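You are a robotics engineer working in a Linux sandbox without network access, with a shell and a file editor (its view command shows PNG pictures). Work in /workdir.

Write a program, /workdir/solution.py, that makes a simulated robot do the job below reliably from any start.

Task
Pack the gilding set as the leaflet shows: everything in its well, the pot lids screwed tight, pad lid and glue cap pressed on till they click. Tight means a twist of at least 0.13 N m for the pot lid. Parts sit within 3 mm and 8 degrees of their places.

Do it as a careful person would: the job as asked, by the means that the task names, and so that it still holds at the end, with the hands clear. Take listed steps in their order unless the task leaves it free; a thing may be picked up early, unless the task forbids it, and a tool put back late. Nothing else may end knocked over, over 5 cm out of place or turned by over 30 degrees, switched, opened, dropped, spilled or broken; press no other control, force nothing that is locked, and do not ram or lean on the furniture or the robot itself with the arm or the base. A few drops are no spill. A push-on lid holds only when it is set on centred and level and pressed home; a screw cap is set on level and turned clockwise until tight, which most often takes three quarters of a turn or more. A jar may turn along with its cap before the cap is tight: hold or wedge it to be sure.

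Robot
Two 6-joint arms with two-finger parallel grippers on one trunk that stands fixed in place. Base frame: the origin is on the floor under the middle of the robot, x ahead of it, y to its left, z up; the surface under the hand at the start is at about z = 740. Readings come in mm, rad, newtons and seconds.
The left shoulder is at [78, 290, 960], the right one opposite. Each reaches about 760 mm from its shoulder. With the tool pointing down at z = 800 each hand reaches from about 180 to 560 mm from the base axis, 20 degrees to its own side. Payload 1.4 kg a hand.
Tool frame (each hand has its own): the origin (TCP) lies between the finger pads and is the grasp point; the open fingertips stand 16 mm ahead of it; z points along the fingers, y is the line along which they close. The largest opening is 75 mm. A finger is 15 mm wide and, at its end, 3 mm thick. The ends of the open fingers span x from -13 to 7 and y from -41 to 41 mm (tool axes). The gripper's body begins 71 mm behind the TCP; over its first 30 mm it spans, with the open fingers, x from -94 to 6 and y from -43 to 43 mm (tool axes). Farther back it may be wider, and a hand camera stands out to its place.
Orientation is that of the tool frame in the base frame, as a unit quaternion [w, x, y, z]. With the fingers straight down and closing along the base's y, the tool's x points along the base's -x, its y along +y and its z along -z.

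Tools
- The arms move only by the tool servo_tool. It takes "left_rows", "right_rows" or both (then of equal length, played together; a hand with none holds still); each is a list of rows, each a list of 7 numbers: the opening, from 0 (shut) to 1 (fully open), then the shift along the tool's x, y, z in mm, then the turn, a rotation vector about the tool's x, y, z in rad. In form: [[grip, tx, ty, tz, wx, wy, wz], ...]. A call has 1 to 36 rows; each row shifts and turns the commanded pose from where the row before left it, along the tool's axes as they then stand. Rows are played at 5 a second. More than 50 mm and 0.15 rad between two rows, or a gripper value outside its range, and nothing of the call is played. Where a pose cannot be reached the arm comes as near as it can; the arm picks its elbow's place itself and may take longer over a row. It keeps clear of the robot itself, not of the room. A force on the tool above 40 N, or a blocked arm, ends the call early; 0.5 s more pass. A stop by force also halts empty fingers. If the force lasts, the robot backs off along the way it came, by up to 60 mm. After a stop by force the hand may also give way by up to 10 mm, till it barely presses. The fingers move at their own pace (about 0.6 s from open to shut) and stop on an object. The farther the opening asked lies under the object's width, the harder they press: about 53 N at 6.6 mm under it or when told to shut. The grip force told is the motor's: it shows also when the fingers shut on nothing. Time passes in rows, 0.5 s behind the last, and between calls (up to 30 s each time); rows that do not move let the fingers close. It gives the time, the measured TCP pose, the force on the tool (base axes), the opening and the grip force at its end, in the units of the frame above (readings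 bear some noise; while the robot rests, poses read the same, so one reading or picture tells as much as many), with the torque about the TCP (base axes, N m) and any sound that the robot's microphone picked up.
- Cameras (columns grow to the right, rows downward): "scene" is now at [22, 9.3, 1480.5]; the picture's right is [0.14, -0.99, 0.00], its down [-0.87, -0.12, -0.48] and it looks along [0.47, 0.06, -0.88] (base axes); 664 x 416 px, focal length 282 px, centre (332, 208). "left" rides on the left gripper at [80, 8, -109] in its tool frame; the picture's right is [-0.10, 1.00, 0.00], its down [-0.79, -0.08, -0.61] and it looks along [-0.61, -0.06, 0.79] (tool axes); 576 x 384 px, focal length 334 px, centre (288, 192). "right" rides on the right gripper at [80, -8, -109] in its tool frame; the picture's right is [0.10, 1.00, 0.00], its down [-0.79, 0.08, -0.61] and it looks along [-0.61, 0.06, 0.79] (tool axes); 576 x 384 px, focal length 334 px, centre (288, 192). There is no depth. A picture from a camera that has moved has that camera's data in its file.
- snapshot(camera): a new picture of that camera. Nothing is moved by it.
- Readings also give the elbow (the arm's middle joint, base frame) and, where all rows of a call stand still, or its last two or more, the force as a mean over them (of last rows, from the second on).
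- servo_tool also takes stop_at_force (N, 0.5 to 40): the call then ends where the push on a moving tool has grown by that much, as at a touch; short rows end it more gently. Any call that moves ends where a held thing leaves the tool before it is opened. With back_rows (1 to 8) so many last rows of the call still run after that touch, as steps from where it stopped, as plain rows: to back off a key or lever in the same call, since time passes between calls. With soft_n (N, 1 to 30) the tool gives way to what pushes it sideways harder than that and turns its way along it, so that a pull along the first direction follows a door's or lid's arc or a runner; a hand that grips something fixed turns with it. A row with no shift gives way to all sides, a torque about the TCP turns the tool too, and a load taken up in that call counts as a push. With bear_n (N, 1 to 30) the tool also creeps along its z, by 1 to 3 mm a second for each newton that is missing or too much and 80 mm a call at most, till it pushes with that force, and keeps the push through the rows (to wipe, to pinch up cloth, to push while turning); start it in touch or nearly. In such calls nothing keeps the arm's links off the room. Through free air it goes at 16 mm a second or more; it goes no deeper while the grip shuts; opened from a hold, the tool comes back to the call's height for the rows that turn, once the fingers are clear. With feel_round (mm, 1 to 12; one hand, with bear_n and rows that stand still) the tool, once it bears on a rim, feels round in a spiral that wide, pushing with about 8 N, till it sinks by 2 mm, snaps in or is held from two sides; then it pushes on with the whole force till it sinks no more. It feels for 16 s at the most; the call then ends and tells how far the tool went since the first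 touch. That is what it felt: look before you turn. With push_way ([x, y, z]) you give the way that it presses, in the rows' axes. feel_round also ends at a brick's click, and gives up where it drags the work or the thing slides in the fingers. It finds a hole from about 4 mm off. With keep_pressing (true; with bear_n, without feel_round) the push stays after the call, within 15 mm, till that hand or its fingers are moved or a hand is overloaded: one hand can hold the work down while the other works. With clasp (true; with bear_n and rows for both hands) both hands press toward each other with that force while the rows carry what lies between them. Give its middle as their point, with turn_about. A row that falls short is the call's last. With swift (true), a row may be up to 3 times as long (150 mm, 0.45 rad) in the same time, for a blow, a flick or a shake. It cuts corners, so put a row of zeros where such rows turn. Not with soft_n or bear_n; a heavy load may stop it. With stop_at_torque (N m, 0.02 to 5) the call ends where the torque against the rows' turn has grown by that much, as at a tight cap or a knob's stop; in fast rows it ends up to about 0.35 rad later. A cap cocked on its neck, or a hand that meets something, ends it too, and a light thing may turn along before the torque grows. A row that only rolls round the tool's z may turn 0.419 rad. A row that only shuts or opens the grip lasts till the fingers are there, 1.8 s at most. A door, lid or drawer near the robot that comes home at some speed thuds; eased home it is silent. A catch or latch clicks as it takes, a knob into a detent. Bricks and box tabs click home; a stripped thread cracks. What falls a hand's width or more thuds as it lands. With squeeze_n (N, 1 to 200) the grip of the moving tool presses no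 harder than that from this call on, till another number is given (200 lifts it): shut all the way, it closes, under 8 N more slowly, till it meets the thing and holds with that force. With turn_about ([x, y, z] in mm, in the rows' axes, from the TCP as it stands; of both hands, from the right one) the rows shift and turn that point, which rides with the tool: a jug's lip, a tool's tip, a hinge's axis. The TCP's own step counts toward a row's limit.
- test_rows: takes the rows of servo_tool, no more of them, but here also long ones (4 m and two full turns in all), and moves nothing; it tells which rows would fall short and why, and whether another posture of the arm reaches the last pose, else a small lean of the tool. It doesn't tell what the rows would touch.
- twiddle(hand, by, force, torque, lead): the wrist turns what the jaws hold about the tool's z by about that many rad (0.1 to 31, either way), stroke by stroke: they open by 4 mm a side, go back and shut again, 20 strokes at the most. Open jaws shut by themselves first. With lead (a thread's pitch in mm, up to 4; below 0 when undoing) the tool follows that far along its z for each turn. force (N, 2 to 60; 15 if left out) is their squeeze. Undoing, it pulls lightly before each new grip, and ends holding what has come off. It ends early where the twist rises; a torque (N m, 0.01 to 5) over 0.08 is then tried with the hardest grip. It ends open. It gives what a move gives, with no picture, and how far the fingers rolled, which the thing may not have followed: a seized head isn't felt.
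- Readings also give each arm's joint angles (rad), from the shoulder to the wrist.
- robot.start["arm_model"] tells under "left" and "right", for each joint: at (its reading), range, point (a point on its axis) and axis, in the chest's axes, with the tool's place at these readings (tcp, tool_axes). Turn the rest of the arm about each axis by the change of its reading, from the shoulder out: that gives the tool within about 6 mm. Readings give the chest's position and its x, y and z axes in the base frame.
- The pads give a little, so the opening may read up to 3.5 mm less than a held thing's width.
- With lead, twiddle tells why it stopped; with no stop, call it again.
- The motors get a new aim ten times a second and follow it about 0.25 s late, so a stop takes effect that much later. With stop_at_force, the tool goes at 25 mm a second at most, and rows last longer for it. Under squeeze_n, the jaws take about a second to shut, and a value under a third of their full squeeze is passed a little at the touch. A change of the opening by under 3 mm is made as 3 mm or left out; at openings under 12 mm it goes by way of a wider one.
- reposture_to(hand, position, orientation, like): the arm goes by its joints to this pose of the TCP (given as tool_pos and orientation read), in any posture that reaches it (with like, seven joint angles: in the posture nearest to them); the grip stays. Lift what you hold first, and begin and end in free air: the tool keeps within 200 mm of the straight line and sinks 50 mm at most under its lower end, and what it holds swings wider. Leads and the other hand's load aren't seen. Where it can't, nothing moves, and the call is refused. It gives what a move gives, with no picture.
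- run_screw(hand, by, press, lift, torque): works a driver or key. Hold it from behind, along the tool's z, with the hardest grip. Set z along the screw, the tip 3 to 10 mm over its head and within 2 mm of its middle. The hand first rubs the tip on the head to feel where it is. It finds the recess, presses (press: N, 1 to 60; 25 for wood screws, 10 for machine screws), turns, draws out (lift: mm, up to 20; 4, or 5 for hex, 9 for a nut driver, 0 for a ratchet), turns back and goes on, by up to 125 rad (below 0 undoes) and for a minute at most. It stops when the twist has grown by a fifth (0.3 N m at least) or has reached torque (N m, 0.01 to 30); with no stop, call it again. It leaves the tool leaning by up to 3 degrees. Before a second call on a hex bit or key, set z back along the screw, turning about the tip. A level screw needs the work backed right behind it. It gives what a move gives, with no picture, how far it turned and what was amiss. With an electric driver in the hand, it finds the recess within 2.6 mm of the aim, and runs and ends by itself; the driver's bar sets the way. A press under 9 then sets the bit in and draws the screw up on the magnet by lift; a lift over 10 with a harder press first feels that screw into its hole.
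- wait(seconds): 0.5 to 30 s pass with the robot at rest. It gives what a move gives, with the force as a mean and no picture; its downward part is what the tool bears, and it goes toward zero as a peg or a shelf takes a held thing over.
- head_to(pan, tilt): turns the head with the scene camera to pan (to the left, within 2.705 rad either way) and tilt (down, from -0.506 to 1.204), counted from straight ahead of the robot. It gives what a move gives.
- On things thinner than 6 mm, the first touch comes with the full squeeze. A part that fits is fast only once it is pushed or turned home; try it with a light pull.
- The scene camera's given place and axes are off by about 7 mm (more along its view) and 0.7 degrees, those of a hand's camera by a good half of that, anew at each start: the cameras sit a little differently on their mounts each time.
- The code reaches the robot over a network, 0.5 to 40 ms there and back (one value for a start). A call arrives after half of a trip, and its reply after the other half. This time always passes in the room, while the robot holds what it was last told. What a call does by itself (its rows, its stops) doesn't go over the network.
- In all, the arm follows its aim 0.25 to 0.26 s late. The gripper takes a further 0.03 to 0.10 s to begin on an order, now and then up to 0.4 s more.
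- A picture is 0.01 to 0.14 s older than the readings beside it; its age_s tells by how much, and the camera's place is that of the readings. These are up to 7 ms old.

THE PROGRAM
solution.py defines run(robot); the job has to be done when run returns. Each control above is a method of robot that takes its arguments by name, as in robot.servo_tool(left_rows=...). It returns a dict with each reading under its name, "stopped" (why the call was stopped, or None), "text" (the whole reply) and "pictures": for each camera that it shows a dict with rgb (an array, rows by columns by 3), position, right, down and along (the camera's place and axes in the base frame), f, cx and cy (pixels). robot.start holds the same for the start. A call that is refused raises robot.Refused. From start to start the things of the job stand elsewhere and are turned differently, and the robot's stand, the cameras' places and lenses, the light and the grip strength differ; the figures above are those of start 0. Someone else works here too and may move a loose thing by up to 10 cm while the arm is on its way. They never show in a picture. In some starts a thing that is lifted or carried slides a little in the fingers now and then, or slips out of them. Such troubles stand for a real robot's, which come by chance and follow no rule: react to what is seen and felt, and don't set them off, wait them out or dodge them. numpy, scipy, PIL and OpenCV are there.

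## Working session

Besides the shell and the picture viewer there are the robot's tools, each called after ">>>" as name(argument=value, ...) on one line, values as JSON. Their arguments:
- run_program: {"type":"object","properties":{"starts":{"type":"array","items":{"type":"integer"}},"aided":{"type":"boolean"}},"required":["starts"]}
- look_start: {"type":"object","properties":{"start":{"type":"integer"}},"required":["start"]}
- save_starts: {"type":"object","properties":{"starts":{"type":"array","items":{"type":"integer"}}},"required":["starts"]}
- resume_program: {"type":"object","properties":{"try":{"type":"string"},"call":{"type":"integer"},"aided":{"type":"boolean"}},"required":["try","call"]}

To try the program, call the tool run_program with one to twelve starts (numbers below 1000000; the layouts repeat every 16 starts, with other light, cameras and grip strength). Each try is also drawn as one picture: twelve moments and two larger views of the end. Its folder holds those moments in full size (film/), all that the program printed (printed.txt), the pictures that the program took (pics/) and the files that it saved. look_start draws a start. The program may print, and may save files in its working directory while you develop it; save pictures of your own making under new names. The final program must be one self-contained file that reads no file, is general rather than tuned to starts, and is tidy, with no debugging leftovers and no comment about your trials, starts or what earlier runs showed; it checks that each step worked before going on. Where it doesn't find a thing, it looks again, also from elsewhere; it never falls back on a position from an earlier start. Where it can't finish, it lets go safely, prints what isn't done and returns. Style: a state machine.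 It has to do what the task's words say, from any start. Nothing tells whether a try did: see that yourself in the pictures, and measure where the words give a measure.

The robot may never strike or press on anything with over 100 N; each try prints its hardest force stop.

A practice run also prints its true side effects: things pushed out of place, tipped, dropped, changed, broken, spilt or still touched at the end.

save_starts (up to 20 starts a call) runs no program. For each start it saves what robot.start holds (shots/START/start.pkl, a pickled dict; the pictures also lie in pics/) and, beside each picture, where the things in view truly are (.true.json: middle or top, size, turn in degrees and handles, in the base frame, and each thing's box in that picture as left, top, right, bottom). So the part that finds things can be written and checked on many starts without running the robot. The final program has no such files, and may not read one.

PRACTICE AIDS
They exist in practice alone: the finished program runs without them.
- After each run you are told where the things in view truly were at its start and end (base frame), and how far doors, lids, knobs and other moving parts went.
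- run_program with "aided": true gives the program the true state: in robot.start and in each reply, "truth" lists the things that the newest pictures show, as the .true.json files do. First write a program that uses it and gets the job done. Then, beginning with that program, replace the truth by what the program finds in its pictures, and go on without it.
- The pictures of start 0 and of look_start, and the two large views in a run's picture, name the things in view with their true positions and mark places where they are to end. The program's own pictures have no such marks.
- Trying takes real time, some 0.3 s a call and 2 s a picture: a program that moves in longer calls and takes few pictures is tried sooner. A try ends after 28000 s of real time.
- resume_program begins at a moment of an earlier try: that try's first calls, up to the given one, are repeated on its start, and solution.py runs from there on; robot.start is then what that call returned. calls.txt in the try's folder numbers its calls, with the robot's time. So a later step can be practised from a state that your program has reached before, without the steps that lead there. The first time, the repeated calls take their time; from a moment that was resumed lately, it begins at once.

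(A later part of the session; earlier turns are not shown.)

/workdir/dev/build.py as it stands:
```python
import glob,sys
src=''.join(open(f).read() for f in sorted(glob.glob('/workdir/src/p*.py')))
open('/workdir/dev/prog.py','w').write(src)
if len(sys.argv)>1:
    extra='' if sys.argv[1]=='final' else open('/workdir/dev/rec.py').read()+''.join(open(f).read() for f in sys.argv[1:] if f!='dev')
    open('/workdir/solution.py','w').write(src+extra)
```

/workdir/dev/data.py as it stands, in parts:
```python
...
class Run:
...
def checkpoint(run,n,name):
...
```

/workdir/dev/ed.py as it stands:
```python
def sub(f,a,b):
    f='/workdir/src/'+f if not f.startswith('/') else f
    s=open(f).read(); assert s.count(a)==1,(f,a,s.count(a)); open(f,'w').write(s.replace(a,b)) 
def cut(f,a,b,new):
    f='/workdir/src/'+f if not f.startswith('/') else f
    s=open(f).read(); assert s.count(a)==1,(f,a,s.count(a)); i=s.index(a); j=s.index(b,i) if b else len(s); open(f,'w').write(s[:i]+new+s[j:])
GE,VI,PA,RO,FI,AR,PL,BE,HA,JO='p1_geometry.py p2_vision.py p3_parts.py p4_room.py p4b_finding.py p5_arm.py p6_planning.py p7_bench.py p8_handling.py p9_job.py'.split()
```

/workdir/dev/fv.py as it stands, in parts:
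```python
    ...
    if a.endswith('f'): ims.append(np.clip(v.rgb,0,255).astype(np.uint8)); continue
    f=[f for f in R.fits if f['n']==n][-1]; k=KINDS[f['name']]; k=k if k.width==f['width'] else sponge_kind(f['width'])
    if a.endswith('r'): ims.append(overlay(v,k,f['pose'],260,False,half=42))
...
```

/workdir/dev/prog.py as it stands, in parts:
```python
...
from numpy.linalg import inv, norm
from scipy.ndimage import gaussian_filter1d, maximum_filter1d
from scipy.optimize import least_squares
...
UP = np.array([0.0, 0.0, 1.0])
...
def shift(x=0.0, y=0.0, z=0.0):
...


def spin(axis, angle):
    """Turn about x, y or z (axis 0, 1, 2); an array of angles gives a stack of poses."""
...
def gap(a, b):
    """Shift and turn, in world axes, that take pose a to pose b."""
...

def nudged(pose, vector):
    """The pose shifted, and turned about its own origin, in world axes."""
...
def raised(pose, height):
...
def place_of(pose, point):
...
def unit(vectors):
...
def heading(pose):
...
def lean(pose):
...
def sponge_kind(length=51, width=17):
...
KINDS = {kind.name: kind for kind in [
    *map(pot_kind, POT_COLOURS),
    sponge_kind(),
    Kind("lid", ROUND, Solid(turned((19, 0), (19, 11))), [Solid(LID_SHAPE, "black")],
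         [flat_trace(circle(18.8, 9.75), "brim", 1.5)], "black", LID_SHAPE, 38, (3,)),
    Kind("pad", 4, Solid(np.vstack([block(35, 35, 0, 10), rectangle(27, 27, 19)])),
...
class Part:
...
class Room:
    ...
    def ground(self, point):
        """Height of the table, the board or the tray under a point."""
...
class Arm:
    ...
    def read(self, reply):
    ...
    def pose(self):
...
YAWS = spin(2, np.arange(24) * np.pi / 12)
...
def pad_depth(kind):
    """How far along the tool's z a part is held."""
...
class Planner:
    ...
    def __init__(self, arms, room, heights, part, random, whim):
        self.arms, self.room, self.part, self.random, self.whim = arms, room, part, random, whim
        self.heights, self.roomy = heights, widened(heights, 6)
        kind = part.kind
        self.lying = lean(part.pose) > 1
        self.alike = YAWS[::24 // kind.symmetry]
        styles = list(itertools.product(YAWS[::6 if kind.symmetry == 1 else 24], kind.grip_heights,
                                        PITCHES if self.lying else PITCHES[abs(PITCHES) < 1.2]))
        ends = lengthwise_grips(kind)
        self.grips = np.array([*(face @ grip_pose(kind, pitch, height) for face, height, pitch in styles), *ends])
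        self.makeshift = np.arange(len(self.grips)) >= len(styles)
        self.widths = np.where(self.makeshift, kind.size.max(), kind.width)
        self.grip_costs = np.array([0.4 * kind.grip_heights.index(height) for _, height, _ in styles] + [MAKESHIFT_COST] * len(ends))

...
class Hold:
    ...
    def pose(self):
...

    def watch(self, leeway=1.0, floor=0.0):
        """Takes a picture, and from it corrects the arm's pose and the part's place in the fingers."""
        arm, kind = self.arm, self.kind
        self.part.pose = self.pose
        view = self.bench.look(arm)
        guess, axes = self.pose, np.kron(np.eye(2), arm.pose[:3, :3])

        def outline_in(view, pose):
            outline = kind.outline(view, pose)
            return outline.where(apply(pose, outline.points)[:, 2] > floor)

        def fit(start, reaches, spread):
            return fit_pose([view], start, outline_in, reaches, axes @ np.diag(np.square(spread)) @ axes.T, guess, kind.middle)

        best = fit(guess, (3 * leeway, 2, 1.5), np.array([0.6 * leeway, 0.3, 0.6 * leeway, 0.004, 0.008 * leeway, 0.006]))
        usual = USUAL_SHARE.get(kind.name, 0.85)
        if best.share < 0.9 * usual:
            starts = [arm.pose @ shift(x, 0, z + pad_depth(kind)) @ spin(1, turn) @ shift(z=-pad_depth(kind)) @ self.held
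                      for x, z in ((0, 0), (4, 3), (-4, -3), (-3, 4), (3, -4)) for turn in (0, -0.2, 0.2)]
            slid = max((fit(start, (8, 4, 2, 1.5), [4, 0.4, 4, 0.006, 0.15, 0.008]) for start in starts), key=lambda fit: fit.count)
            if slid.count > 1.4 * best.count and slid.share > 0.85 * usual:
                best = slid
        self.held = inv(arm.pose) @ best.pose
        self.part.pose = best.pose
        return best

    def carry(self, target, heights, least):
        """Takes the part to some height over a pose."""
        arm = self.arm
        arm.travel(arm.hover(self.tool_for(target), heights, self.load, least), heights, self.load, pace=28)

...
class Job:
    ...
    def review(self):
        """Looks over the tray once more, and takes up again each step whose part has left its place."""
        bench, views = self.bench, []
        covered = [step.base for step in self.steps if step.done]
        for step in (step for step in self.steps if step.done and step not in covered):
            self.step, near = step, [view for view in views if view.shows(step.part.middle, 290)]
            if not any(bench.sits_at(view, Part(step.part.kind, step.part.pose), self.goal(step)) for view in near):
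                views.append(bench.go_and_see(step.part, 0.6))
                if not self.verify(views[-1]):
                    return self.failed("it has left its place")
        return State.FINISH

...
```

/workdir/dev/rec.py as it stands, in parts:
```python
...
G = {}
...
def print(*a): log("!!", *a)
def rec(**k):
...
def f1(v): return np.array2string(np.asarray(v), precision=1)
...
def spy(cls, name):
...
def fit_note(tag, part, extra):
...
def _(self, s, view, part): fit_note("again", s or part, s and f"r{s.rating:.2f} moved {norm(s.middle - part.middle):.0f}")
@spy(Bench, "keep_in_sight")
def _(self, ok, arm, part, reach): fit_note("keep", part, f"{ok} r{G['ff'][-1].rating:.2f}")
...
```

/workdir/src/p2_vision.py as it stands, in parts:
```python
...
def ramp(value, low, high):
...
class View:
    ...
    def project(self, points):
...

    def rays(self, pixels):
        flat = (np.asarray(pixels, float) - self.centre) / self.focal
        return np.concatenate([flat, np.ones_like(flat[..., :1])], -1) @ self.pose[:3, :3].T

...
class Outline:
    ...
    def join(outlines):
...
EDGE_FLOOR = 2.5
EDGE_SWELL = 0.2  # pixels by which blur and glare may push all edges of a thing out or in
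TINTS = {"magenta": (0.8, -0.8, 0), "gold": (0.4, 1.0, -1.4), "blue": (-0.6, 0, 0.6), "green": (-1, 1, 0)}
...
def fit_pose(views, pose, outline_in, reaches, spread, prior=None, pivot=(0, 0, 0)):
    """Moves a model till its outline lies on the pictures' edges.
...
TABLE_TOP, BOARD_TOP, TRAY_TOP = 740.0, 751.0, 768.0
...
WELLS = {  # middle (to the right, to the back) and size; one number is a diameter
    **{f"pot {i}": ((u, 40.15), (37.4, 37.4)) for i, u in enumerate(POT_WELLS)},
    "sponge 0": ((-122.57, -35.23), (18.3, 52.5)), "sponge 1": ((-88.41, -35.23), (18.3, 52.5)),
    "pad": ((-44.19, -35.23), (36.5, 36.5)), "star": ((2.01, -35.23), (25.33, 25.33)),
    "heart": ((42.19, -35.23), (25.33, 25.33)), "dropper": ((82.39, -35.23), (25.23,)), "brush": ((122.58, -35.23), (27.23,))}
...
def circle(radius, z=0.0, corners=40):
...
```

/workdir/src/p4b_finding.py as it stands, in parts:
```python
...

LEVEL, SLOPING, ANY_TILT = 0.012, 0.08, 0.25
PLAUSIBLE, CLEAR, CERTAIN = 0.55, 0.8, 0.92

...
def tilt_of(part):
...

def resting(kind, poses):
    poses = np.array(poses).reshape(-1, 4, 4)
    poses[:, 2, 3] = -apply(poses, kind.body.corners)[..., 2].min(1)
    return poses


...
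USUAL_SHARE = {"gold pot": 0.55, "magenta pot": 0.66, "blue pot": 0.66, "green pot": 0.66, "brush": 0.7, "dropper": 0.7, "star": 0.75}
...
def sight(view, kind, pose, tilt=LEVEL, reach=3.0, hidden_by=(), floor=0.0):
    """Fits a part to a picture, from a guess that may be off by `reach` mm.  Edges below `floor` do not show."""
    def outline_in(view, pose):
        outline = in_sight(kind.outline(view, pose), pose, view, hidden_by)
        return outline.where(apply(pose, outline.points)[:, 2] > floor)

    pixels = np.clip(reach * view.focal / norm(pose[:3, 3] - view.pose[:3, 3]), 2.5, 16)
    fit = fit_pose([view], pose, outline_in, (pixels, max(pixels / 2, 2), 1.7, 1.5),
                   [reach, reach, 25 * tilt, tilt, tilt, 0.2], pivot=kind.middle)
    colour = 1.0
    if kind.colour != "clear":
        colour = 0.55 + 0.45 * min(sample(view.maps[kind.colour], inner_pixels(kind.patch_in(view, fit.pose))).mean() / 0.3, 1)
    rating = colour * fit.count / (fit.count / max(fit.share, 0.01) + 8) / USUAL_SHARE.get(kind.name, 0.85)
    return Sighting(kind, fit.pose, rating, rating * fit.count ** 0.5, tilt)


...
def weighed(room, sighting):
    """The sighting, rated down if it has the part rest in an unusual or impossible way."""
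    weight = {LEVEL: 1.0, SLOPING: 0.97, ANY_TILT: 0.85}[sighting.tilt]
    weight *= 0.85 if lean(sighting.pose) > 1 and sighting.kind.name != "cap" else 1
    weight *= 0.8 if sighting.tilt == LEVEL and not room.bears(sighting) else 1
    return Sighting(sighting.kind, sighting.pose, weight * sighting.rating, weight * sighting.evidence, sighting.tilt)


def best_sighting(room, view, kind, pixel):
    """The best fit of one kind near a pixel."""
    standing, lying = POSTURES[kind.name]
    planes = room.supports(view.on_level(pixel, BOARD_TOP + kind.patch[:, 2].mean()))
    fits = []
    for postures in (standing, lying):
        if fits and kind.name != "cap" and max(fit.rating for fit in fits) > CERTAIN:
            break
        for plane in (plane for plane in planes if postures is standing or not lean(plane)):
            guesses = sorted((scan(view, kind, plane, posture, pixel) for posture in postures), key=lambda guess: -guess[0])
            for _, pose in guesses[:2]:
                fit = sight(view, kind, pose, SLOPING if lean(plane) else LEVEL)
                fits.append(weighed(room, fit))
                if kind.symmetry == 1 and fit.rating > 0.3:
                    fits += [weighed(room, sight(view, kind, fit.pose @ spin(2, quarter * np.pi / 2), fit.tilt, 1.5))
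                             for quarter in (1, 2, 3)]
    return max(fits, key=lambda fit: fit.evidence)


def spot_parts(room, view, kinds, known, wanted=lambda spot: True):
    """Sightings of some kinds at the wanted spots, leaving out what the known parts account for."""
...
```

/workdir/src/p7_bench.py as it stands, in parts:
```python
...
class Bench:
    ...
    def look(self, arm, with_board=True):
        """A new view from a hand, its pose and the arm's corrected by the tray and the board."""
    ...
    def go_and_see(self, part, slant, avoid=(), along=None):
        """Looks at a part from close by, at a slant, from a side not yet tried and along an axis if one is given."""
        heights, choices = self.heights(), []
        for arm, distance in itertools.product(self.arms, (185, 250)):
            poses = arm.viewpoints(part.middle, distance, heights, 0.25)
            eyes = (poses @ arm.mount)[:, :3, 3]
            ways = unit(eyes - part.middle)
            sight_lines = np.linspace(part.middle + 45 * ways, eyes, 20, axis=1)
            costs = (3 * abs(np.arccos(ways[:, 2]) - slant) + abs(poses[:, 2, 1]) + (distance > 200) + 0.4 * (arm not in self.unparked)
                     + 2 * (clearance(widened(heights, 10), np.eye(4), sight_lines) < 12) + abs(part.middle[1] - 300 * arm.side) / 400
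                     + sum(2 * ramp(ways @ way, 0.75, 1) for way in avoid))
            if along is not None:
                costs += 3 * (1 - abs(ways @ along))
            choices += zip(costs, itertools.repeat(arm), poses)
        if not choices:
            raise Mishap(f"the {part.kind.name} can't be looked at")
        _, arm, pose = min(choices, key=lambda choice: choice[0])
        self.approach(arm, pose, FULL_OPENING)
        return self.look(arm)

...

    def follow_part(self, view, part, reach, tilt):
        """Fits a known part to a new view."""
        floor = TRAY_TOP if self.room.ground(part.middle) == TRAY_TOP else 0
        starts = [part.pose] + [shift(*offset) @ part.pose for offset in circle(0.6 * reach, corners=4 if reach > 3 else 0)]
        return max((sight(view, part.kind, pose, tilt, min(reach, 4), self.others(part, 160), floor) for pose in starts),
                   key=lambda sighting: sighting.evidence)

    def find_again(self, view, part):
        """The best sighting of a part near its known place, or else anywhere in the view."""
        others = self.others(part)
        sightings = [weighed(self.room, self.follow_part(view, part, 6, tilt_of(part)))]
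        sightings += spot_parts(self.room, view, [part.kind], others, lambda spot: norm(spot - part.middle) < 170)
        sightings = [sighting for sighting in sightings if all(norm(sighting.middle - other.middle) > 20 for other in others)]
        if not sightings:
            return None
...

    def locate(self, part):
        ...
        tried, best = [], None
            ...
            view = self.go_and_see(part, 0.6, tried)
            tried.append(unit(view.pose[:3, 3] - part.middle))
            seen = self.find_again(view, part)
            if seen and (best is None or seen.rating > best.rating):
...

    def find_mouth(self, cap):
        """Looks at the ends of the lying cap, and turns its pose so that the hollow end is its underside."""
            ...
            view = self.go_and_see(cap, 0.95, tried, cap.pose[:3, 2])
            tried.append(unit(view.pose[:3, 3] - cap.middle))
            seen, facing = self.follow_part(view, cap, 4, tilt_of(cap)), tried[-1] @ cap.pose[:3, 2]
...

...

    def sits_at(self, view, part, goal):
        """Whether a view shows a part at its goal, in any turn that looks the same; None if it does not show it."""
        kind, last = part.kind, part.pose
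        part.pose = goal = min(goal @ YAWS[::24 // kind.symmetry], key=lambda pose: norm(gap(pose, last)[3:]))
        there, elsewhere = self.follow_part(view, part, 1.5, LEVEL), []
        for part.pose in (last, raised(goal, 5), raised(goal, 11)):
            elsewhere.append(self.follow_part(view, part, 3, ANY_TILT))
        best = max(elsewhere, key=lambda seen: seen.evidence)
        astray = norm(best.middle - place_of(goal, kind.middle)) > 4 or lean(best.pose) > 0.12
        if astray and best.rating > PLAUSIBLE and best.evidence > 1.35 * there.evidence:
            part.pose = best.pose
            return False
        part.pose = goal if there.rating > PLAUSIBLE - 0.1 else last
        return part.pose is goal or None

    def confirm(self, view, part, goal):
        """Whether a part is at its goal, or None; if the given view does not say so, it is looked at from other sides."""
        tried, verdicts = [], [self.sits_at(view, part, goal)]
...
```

```bash
cd /workdir/dev; cat > c29.py <<'EOF'
from ed import *
sub(VI,'EDGE_SWELL = 0.2 ','EDGE_SWELL = 0.35 ')
sub(GE,'from scipy.ndimage','from scipy.linalg import block_diag\nfrom scipy.ndimage')
sub(FI,'LEVEL, SLOPING, ANY_TILT = 0.012, 0.08, 0.25\n','''# How far a fit may change a part's height and its tilt.
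STIFF, AT_HEIGHT, SLOPING, LOOSE = (0.3, 0.012), (0.3, 0.1), (2.0, 0.08), (6.0, 0.25)
''')
import re,glob
for f in glob.glob('/workdir/src/p*.py'):
    s=open(f).read(); s=re.sub(r'\bLEVEL\b','STIFF',s); s=re.sub(r'\bANY_TILT\b','LOOSE',s); s=s.replace('tilt_of(','freedom_of(').replace('sighting.tilt','sighting.freedom').replace('fit.tilt','fit.freedom'); open(f,'w').write(s)
sub(FI,'    tilt: float = STIFF','    freedom: tuple = STIFF')
sub(FI,'def sight(view, kind, pose, tilt=STIFF,','def sight(view, kind, pose, freedom=STIFF,')
sub(FI,'[reach, reach, 25 * tilt, tilt, tilt, 0.2]','[reach, reach, *freedom, freedom[1], 0.2]')
sub(FI,'rating * fit.count ** 0.5, tilt)','rating * fit.count ** 0.5, freedom)')
sub(FI,'''def resting(kind, poses):''','''def quarter_turns(kind):
    """The turns under which a part keeps its shape but shows its print differently; the first is no turn."""
    return spin(2, np.arange(4 if kind.symmetry == 1 else 1) * np.pi / 2)


def resting(kind, poses):''')
sub(FI,'''                if kind.symmetry == 1 and fit.rating > 0.3:
                    fits += [weighed(room, sight(view, kind, fit.pose @ spin(2, quarter * np.pi / 2), fit.freedom, 1.5))
                             for quarter in (1, 2, 3)]
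''','''                if fit.rating > 0.3:
                    fits += [weighed(room, sight(view, kind, fit.pose @ turn, fit.freedom, 1.5)) for turn in quarter_turns(kind)[1:]]
''')
sub(PL,'YAWS[::6 if kind.symmetry == 1 else 24]','quarter_turns(kind)')
cut(BE,'    def follow_part(','    def find_mouth(','''    def follow_part(self, view, part, reach, freedom, pose=None):
        """Fits a known part to a new view, starting from its own pose or a given one."""
        part = part if pose is None else Part(part.kind, pose)
        floor = TRAY_TOP if self.room.ground(part.middle) == TRAY_TOP else 0
        starts = [part.pose] + [shift(*offset) @ part.pose for offset in circle(0.6 * reach, corners=4 if reach > 3 else 0)]
        return max((sight(view, part.kind, pose, freedom, min(reach, 4), self.others(part, 160), floor) for pose in starts),
                   key=lambda sighting: sighting.evidence)

    def find_again(self, view, part):
        """The best sighting of a part near its known place, or else anywhere in the view."""
        others = self.others(part)
        sightings = [weighed(self.room, self.follow_part(view, part, 6, freedom_of(part), part.pose @ turn))
                     for turn in quarter_turns(part.kind)]
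        sightings += spot_parts(self.room, view, [part.kind], others, lambda spot: norm(spot - part.middle) < 170)
        sightings = [sighting for sighting in sightings if all(norm(sighting.middle - other.middle) > 20 for other in others)]
        if not sightings:
            return None
        best = max(sightings, key=lambda sighting: sighting.evidence)
        loose = weighed(self.room, self.follow_part(view, best, 3, LOOSE)) if best.rating < CERTAIN else best
        best = max(best, loose, key=lambda sighting: sighting.evidence)
        return best if best.rating > PLAUSIBLE else None

    def locate(self, part):
        """Looks at a part from close by, from up to three sides, and tells whether it is there."""
        tried, best, best_view = [], None, None
        for _ in range(3):
            view = self.go_and_see(part, 0.6, tried)
            tried.append(view.way_from(part.middle))
            seen = self.find_again(view, part)
            if seen and (best is None or seen.rating > best.rating):
                best, best_view, part.pose = seen, view, seen.pose
            if best and best.rating > CLEAR and norm(view.project(part.middle) - view.centre) < 190:
                break
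        if best and best.freedom != STIFF:
            self.triangulate(part, best_view)
        if best and part.kind.name == "cap" and lean(part.pose) > 1:
            self.find_mouth(part)
        return best is not None

    def triangulate(self, part, view):
        """Betters the pose of a part that does not rest level by a look from another side."""
        views = [view, self.go_and_see(part, 0.7, [view.way_from(part.middle)])]
        seen = self.follow_part(views[1], part, 6, SLOPING)
        if seen.rating > PLAUSIBLE:
            first, second = (np.eye(3) - 0.96 * np.outer(*[view.way_from(part.middle)] * 2) for view in views)
            start = shift(*np.linalg.solve(first + second, second @ (seen.middle - part.middle))) @ part.pose
            first, second = (self.follow_part(view, part, 2, AT_HEIGHT, start) for view in views)
            part.pose = nudged(first.pose, gap(first.pose, second.pose) * second.evidence / (first.evidence + second.evidence))

''')
sub(BE,'''            tried.append(unit(view.pose[:3, 3] - cap.middle))''','''            tried.append(view.way_from(cap.middle))''')
sub(BE,'''            tried.append(unit(view.pose[:3, 3] - part.middle))
            view = self.go_and_see(part, 0.7''','''            tried.append(view.way_from(part.middle))
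            view = self.go_and_see(part, 0.7''')
sub(BE,'seen = self.follow_part(view, part, reach, freedom_of(part))','seen = self.follow_part(view, part, reach, STIFF)')
sub(BE,'sum(2 * ramp(ways @ way, 0.75, 1) for way in avoid)','sum(2.5 * ramp(ways @ way, 0.55, 1) for way in avoid)')
sub(VI,'''    def rays(self, pixels):''','''    def way_from(self, point):
        return unit(self.pose[:3, 3] - point)

    def rays(self, pixels):''')
cut(BE,'    def sits_at(','    def confirm(','''    def sits_at(self, view, part, goal):
        """Whether a view shows a part at its goal, in any turn that looks the same; None if it does not show it."""
        kind = part.kind
        goal = min(goal @ YAWS[::24 // kind.symmetry], key=lambda pose: norm(gap(pose, part.pose)[3:]))
        there, *turned_round = (self.follow_part(view, part, 1.5, STIFF, goal @ turn) for turn in quarter_turns(kind))
        elsewhere = max((self.follow_part(view, part, 3, LOOSE, pose) for pose in (part.pose, raised(goal, 5), raised(goal, 11))),
                        key=lambda seen: seen.evidence)
        astray = norm(elsewhere.middle - place_of(goal, kind.middle)) > 4 or lean(elsewhere.pose) > 0.12
        rivals = [seen for seen in turned_round if seen.evidence > 1.05 * there.evidence]
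        rivals += [elsewhere] if astray and elsewhere.evidence > 1.35 * there.evidence else []
        best = max(rivals or [there], key=lambda seen: seen.evidence)
        if best.rating < PLAUSIBLE - (0.1 if best is there else 0):
            return None
        part.pose = goal if best is there else best.pose
        return best is there

''')
sub(JO,'bench.sits_at(view, Part(step.part.kind, step.part.pose), self.goal(step))','bench.sits_at(view, Part(step.part.kind, step.part.pose), self.goal(step))')
cut(HA,'    def watch(','    def carry(','''    def watch(self, leeway=1.0):
        """Takes a picture, and from it corrects the arm's pose and the part's place in the fingers.

        A picture tells little of the part's distance, so that changes only when the part is seen to have slid.
        """
        arm, kind = self.arm, self.kind
        self.part.pose = self.pose
        view = self.bench.look(arm)
        guess = self.part.pose = self.pose
        (x, y, z), ray = arm.pose[:3, :3].T, view.way_from(self.part.middle)

        def fit(start, reaches, ways, twist):
            shifts, turns = np.array([0.3 * y, *ways]), np.array([0.004 * x, twist * y, 0.006 * z])
            return fit_pose([view], start, kind.outline, reaches, block_diag(shifts.T @ shifts, turns.T @ turns), guess, kind.middle)

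        best = fit(guess, (3 * leeway, 2, 1.5), [0.6 * leeway * np.cross(y, ray), 0.07 * leeway * ray], 0.008 * leeway)
        usual = USUAL_SHARE.get(kind.name, 0.85)
        moved = norm(place_of(best.pose, kind.middle) - self.part.middle) > 0.9 * leeway
        if moved or best.share < 0.9 * usual:
            down, grip = y * y[2] - UP, arm.pose @ shift(z=pad_depth(kind))
            starts = [shift(*way) @ grip @ spin(1, turn) @ inv(grip) @ guess
                      for way in (0 * x, 4 * down, 8 * down, -4 * down, 4 * x, -4 * x) for turn in (0, -0.2, 0.2)]
            slid = max((fit(start, (8, 4, 2, 1.5), [4 * down, x, z], 0.15) for start in starts), key=lambda fit: fit.count)
            if slid.count > (1 if moved else 1.4) * best.count and slid.share > 0.85 * usual:
                best = slid
        self.held = inv(arm.pose) @ best.pose
        self.part.pose = best.pose
        return best

''')
EOF
./py c29.py && python build.py && grep -n "tilt" ../src/p4b_finding.py ../src/p7_bench.py; grep -h "watch" ../runs/026_start19/log.txt | head -50; cat evfit.py | head -50
```

```text
../src/p4b_finding.py:5:# How far a fit may change a part's height and its tilt.
../src/p7_bench.py:45:    def find_room(self, pan, tilt):
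../src/p7_bench.py:48:        self.robot.head_to(pan=pan, tilt=tilt)
   watch magenta pot v106 drift [-0.5 -1.2 -0.2 -0.1  0.   0.1] s0.40 n83 moved [-0.1 -0.3  2.4 -0.  -1.6  0.1] est-true [  3.5  -1.4 -10.8] tilt 20/22 yaw -164/101
   watch magenta pot v108 drift [ 0.4  0.8 -0.   0.  -0.   0.1] s0.44 n98 moved [ 0.  -0.2 -0.  -0.1 -0.2 -0. ] est-true [  0.9   0.7 -12.7] tilt 1/2 yaw -90/179
   watch magenta pot v110 drift [ 1.1  0.4  0.  -0.  -0.2  0.1] s0.40 n88 moved [-0.2 -0.1  0.1 -0.1 -0.1  0. ] est-true [ -0.5   2.  -12.8] tilt 8/9 yaw -90/179
   watch magenta pot v112 drift [ 1.2  1.  -0.1 -0.1 -0.1  0.2] s0.49 n107 moved [-0.2 -0.1  0.   0.1 -0.1 -0.3] est-true [ -0.3   1.9 -13.3] tilt 9/10 yaw -90/179
   watch magenta pot v136 drift [ 0.9  1.  -0.4 -0.1  0.  -0. ] s0.74 n184 moved [-0.3  0.1 -1.  -0.1  0.1 -0. ] est-true [ 0.4 -0.3 -0.2] tilt 21/23 yaw -90/180
   watch magenta pot v138 drift [ 1.1  0.8 -0.3 -0.2  0.2 -0. ] s0.77 n189 moved [ 0.5 -0.  -0.8  0.   0.3 -0.1] est-true [0.6 0.5 0.2] tilt 0/2 yaw 91/1
   watch magenta pot v140 drift [ 0.9  0.8 -0.7 -0.2  0.2 -0. ] s0.73 n180 moved [-0.1  0.1  0.3 -0.1  0.1  0. ] est-true [ 0.4  0.5 -0.3] tilt 9/11 yaw 90/-1
   watch magenta pot v142 drift [ 0.6  0.5 -0.3 -0.2  0.2 -0.1] s0.75 n186 moved [-0.   0.   0.1 -0.1  0.   0.1] est-true [ 1.   1.1 -0.4] tilt 9/11 yaw 90/-1
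   watch gold pot v166 drift [-0.5 -1.1 -0.6 -0.1 -0.  -0. ] s0.55 n139 moved [-3.1 -0.1  2.9 -0.   2.2  0.1] est-true [-0.3  2.5 -2.3] tilt 4/0 yaw -1/-91
   watch gold pot v168 drift [ 0.1  1.3 -0.2 -0.1 -0.3  0. ] s0.43 n111 moved [ 0.4 -0.2 -0.2  0.   0.3 -0.2] est-true [ 2.6 -0.  -2.6] tilt 0/3 yaw -89/-179
   watch gold pot v170 drift [ 0.1  0.2 -0.2 -0.2 -0.4 -0. ] s0.49 n125 moved [ 0.  -0.   0.1  0.   0.2 -0. ] est-true [ 2.1  0.5 -3.6] tilt 9/6 yaw -91/180
   watch gold pot v172 drift [ 0.6  0.2 -0.2 -0.1 -0.4 -0. ] s0.45 n115 moved [ 0.1  0.2 -0.2  0.   0.1  0.2] est-true [ 1.6  0.3 -2.9] tilt 9/7 yaw -91/179
   watch gold pot v181 drift [-0.3  0.7 -0.7 -0.  -0.2 -0.1] s0.49 n124 moved [ 0.   0.2 -0.3  0.   1.4 -0.1] est-true [ 2.1  0.4 -2.5] tilt 2/2 yaw -90/-180
   watch gold pot v182 drift [-0.3  0.6 -0.7 -0.  -0.1 -0.1] s0.48 n122 moved [ 0.1  0.  -0.2  0.  -0.  -0.1] est-true [ 2.   0.5 -2.3] tilt 2/2 yaw -90/-180
   watch gold pot v184 drift [ 0.3  1.1 -0.3 -0.2 -0.2 -0.1] s0.47 n120 moved [-0.  -0.1  0.1 -0.   0.  -0. ] est-true [ 1.3  1.  -2.4] tilt 8/6 yaw -90/180
   watch gold pot v186 drift [ 0.3  0.3 -0.1 -0.1 -0.3 -0.1] s0.47 n118 moved [ 0.   0.1 -0.1  0.  -0.1 -0. ] est-true [ 2.1  0.4 -2.7] tilt 9/7 yaw -90/180
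   watch blue pot v205 drift [ 0.3 -0.6 -0.8 -0.2  0.1  0. ] s0.75 n176 moved [ 0.   0.1 -0.9 -0.   0.1 -0.1] est-true [1.5 0.9 0.1] tilt 1/1 yaw 39/-141
   watch blue pot v207 drift [-0.8  0.4 -0.3  0.  -0.4  0.2] s0.70 n165 moved [ 0.4 -0.1 -0.3 -0.   0.3  0.2] est-true [-0.8  0.4  0.3] tilt 0/0 yaw 0/-180
   watch blue pot v209 drift [-0.7  0.5  0.1  0.1 -0.5  0.2] s0.72 n170 moved [ 0.1  0.1 -0.3  0.  -0.  -0.1] est-true [-0.8  0.1  0.4] tilt 8/8 yaw -0/180
   watch blue pot v211 drift [-0.3  0.1 -0.3  0.1 -0.4  0.2] s0.69 n163 moved [-0.   0.   0.2 -0.   0.2 -0.1] est-true [-0.9  0.6  1.2] tilt 10/9 yaw -0/180
   watch green pot v232 drift [ 1.5  0.2 -0.3  0.  -0.1 -0.2] s0.83 n189 moved [-0.6  0.2 -1.   0.  -0.7 -0.1] est-true [-1.   1.4 -0.5] tilt 3/1 yaw 54/-127
   watch green pot v234 drift [-0.7 -1.  -0.5  0.2 -0.6  0.1] s0.70 n162 moved [ 0.2 -0.1 -0.1  0.1  0.2 -0.1] est-true [-1.1 -0.8 -0.2] tilt 0/3 yaw -89/90
   watch green pot v236 drift [-1.  -0.9 -1.   0.1 -0.6  0.2] s0.71 n163 moved [ 0.  -0.  -0.1 -0.  -0.  -0. ] est-true [-0.4 -0.9 -0.1] tilt 9/11 yaw -90/89
   watch green pot v238 drift [-0.7 -0.4 -0.7  0.1 -0.7  0.2] s0.71 n163 moved [-0.   0.1  0.1 -0.  -0.   0.1] est-true [-0.5 -0.9 -0.8] tilt 9/11 yaw -91/89
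   watch lid v266 unplaced drift [ 0.9 -0.3 -0.2 -0.  -0.   0. ] s0.78 n93 moved [-2.  -0.2 -1.6  0.1 -1.1  0. ] est-true [ 0.9  0.4 -0.5] tilt 2/1 yaw -9/77
   watch lid v268 drift [-0.4  0.2  0.5 -0.  -0.4 -0. ] s0.78 n93 moved [ 0.3  0.1 -0.7 -0.  -0.5 -0.1] est-true [-0.1 -0.   0.7] tilt 1/3 yaw -30/58
   watch lid v270 drift [-0.3  0.3  0.5 -0.  -0.5 -0. ] s0.76 n91 moved [ 0.2  0.1 -0.3 -0.  -0.4 -0. ] est-true [-0.9  0.   0.6] tilt 0/2 yaw -30/58
   watch lid v272 drift [-0.2 -0.6  0.8 -0.1 -0.5 -0.1] s0.79 n93 moved [-0.1 -0.1  0.1 -0.  -0.2 -0. ] est-true [-0.6  0.4  0.8] tilt 0/2 yaw -30/58
   watch lid v349 drift [ 1.3 -0.5 -1.2 -0.   0.1  0.1] s0.82 n80 moved [-1.5 -0.1  0.  -0.  -0.5  0. ] est-true [ 2.7  1.1 -1.1] tilt 1/1 yaw -15/-147
   watch lid v351 drift [-0.   0.6 -0.3 -0.1 -0.1  0.3] s0.65 n64 moved [ 0.1  0.  -0.2  0.   0.  -0. ] est-true [ 0.  -0.4 -0.3] tilt 0/0 yaw -119/109
   watch lid v353 drift [ 0.1  0.9  0.1 -0.1 -0.2  0.3] s0.67 n65 moved [ 0.   0.   0.  -0.   0.1  0. ] est-true [-0.1 -1.2 -0.5] tilt 0/0 yaw -120/108
   watch lid v355 drift [-0.3  0.3  0.2 -0.1 -0.2  0.2] s0.62 n60 moved [ 0.1 -0.  -0.2  0.   0.  -0. ] est-true [ 0.2 -0.8 -0.1] tilt 0/1 yaw -120/108
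   watch lid v433 drift [-3.5 -1.4 -0.7 -0.1  0.  -0. ] s0.90 n85 moved [-0.3 -0.1 -0.3 -0.1 -0.1  0.1] est-true [-1.4  0.2  0.2] tilt 0/0 yaw 7/-90
   watch lid v435 drift [-0.1  0.6 -0.1 -0.1 -0.1  0.2] s0.64 n60 moved [-0.2  0.1  0.2 -0.   0.1  0. ] est-true [ 0.8 -1.6 -0.8] tilt 1/1 yaw -104/159
   watch lid v437 drift [-0.2  0.4 -0.2  0.  -0.1  0.2] s0.59 n55 moved [ 0.3 -0.1 -0.3  0.  -0.2 -0. ] est-true [ 0.3 -1.7  0.3] tilt 0/0 yaw -105/158
   watch lid v439 drift [-0.2  0.3 -0.  -0.  -0.2  0.2] s0.68 n63 moved [ 0.1 -0.  -0.1 -0.   0.1  0. ] est-true [ 0.2 -0.8 -0.5] tilt 0/0 yaw -105/158
   watch lid v523 drift [-0.2 -1.5 -0.9 -0.1  0.  -0. ] s0.94 n88 moved [-1.1 -0.1 -0.4  0.  -0.1  0. ] est-true [-0.6  1.2 -0. ] tilt 28/28 yaw -178/-44
   watch lid v525 drift [ 1.6  2.6  0.1 -0.1 -0.1  0.4] s0.79 n74 moved [-0.1  0.1  0.   0.   0.1 -0. ] est-true [ 0.3 -0.7 -0.2] tilt 0/0 yaw 31/161
   watch lid v527 drift [ 0.5  1.3 -0.  -0.1 -0.1  0.3] s0.81 n76 moved [ 0.  -0.1 -0.   0.  -0.   0. ] est-true [ 0.1 -0.4 -0.2] tilt 0/0 yaw 30/160
   watch lid v529 drift [-0.1  0.6 -0.6 -0.  -0.1  0.2] s0.74 n69 moved [-0.  0.  0. -0. -0.  0.] est-true [ 0.8 -1.1  0.3] tilt 0/0 yaw 29/159
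   watch pad v606 drift [-0.7  0.8 -0.9 -0.1 -0.2  0.2] s0.97 n111 moved [-0.5 -0.1 -0.1  0.   0.1 -0. ] est-true [-1.2 -0.6  0.3] tilt 2/1 yaw 18/108
   watch pad v608 drift [-0.5 -0.5  0.2 -0.1  0.1  0.1] s0.80 n93 moved [-0.1  0.1  0.1  0.  -0.2  0. ] est-true [-0.1 -0.3  0.3] tilt 0/1 yaw 0/90
   watch pad v610 drift [-0.1  0.5 -0.1 -0.2  0.1  0.2] s0.84 n112 moved [-0.2 -0.   0.2  0.  -0.5  0.1] est-true [-0.7 -0.8 -0. ] tilt 8/8 yaw -0/90
   watch pad v612 drift [-0.   0.8 -0.1 -0.3  0.1  0.3] s0.58 n81 moved [-0.5 -0.1  0.9  0.1  0.3 -0.1] est-true [-1.  -0.6  1.2] tilt 9/7 yaw -0/90
   watch sponge v640 drift [-0.3  0.2 -1.2  0.4 -0.2 -0. ] s1.00 n52 moved [-0.3 -0.1 -1.1  0.2  0.3  0.3] est-true [-1.7 -1.8  0.8] tilt 1/1 yaw -0/-90
   watch sponge v643 drift [-0.   0.3 -0.6  0.  -0.4  0.2] s1.00 n52 moved [ 0.  -0.1 -0.1  0.2  0.   0.2] est-true [-0.5 -1.6  2. ] tilt 1/0 yaw 89/0
   watch sponge v645 drift [ 1.  -0.4 -0.9 -0.1 -0.4  0.1] s1.00 n52 moved [ 0.  -0.  -0.   0.2  0.   0.1] est-true [-0.8 -1.   1. ] tilt 1/0 yaw 90/1
   watch sponge v660 drift [-0.5  0.9 -1.8 -0.  -0.3  0.1] s1.00 n50 moved [-1.1 -0.1 -1.2 -0.1  0.  -0.2] est-true [-1.2  0.5  0.6] tilt 1/1 yaw 91/0
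   watch sponge v662 drift [-1.1 -0.1  0.  -0.  -0.4  0.1] s0.92 n46 moved [ 0.1  0.  -0.2 -0.1 -0.  -0. ] est-true [-2.   0.3  2.2] tilt 1/0 yaw 179/89
   watch sponge v664 drift [-0.9  0.3 -0.4 -0.  -0.3  0.2] s0.73 n37 moved [-0.2  0.2  0.1  0.   0.1  0.1] est-true [-1.7  0.   2.2] tilt 8/8 yaw -180/91
"""re-fit recorded sightings from the recorded pose, old against new code"""
import sys; sys.path.insert(0,'/tmp')
from data import *
import prog_old, os
NAMES={'pot lid':'lid','set sponge':'sponge','felt glue pad':'pad','glue pad lid':'pad lid','new star stamp':'star','new heart stamp':'heart','stubby dusting brush':'brush','tacky glue dropper':'dropper','dropper cap':'cap',**{f'{c} flake pot':f'{c} pot' for c in('magenta','gold','blue','green')}}
def cases(runs,tags):
    for run in runs:
        R=Run(run); tray=R.room.tray; W=tray@inv(upright(*np.round((tray[:2,3]-[32,0])/50)*50+[32,0],768,-np.pi/2))
        for f in R.fits:
            if f['tag'] not in tags: continue
            k=KINDS[f['name']]; m=place_of(f['pose'],k.middle)
            c=[t for t in R.pics[f['n']]['truth'] or [] if NAMES.get(t['name'])==f['name'] and norm(place_of(W,t['centre'])-m)<15]
            if c: yield R,f,place_of(W,c[0]['centre']),c[0]
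if __name__=='__main__':
    import collections
    E=collections.defaultdict(list)
    for R,f,true,t in cases(['024_start17','026_start19','026_start33']+[os.path.basename(r) for r in glob.glob('/workdir/runs/028*')],('again','keep')):
        v=R.view(f['n']); k=KINDS[f['name']]; pose=shift(*true-place_of(f['pose'],k.middle))@f['pose']; ray=unit(true-v.pose[:3,3]); row=[]
        for sw in (1e-3,.1,.2,.35):
            prog.EDGE_SWELL=sw; s=sight(v,k,pose,SLOPING); e=s.middle-true; row+=[e@ray,s.rating]
        E[f['name']].append(row)
    for k,v in E.items(): v=np.array(v); print(f'{k:12}',len(v),'depth mean',v[:,::2].mean(0),'sd',v[:,::2].std(0),'rating',v[:,1::2].mean(0))
```

```bash
cd /workdir/dev; python - <<'EOF'
from ed import *
sub('/workdir/dev/rec.py','''@spy(Bench, "keep_in_sight")''','''@spy(Bench, "triangulate")
def _(self, r, part, view): fit_note("tri", part, " ".join(f"[r{s.rating:.2f} {f1(s.middle - part.middle)} {57.3*lean(s.pose):.0f}]" for s in G["ff"][-3:]))
@spy(Bench, "keep_in_sight")''')
sub('/workdir/dev/fv.py',"sponge_kind(f['width'])","sponge_kind(width=f['width'])")
EOF
python build.py dev; cat > /tmp/t.py <<'EOF'
from data import *
J=checkpoint('026_start19',*[ (int(f.split('/')[-1].split('_')[0]),'inspect') for f in sorted(glob.glob('/workdir/runs/026_start19/ck/*_inspect.pkl'))][0])
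R=Run('026_start19'); b=J.bench
for f in [f for f in R.fits if f['name'] in('star','heart') and f['tag'] in('again','sits')]:
    v=R.view(f['n']); p=Part(KINDS[f['name']],f['pose']); b.parts=[]
    if f['tag']=='again': s=b.find_again(v,p); print(f['n'],f['name'],57.3*heading(p.pose),57.3*heading(s.pose),s.rating)
    else: print(f['n'],f['name'],b.sits_at(v,p,b.room.tray@shift(*WELLS[f['name']][0],-12)),57.3*heading(p.pose))
EOF
./py /tmp/t.py
```

```text
776 star 137.44574764438607 -132.4052235926094 1.1531765707476649
838 star False -0.8700042266414938
841 heart 25.373067624990668 25.343658237383167 1.082379901753065
862 heart -74.95614252756364 -75.04801032012377 1.0871183916604616
887 heart True -90.1817146195519
1023 star False -1.070887607995008
1025 heart True -90.1817146195519
```

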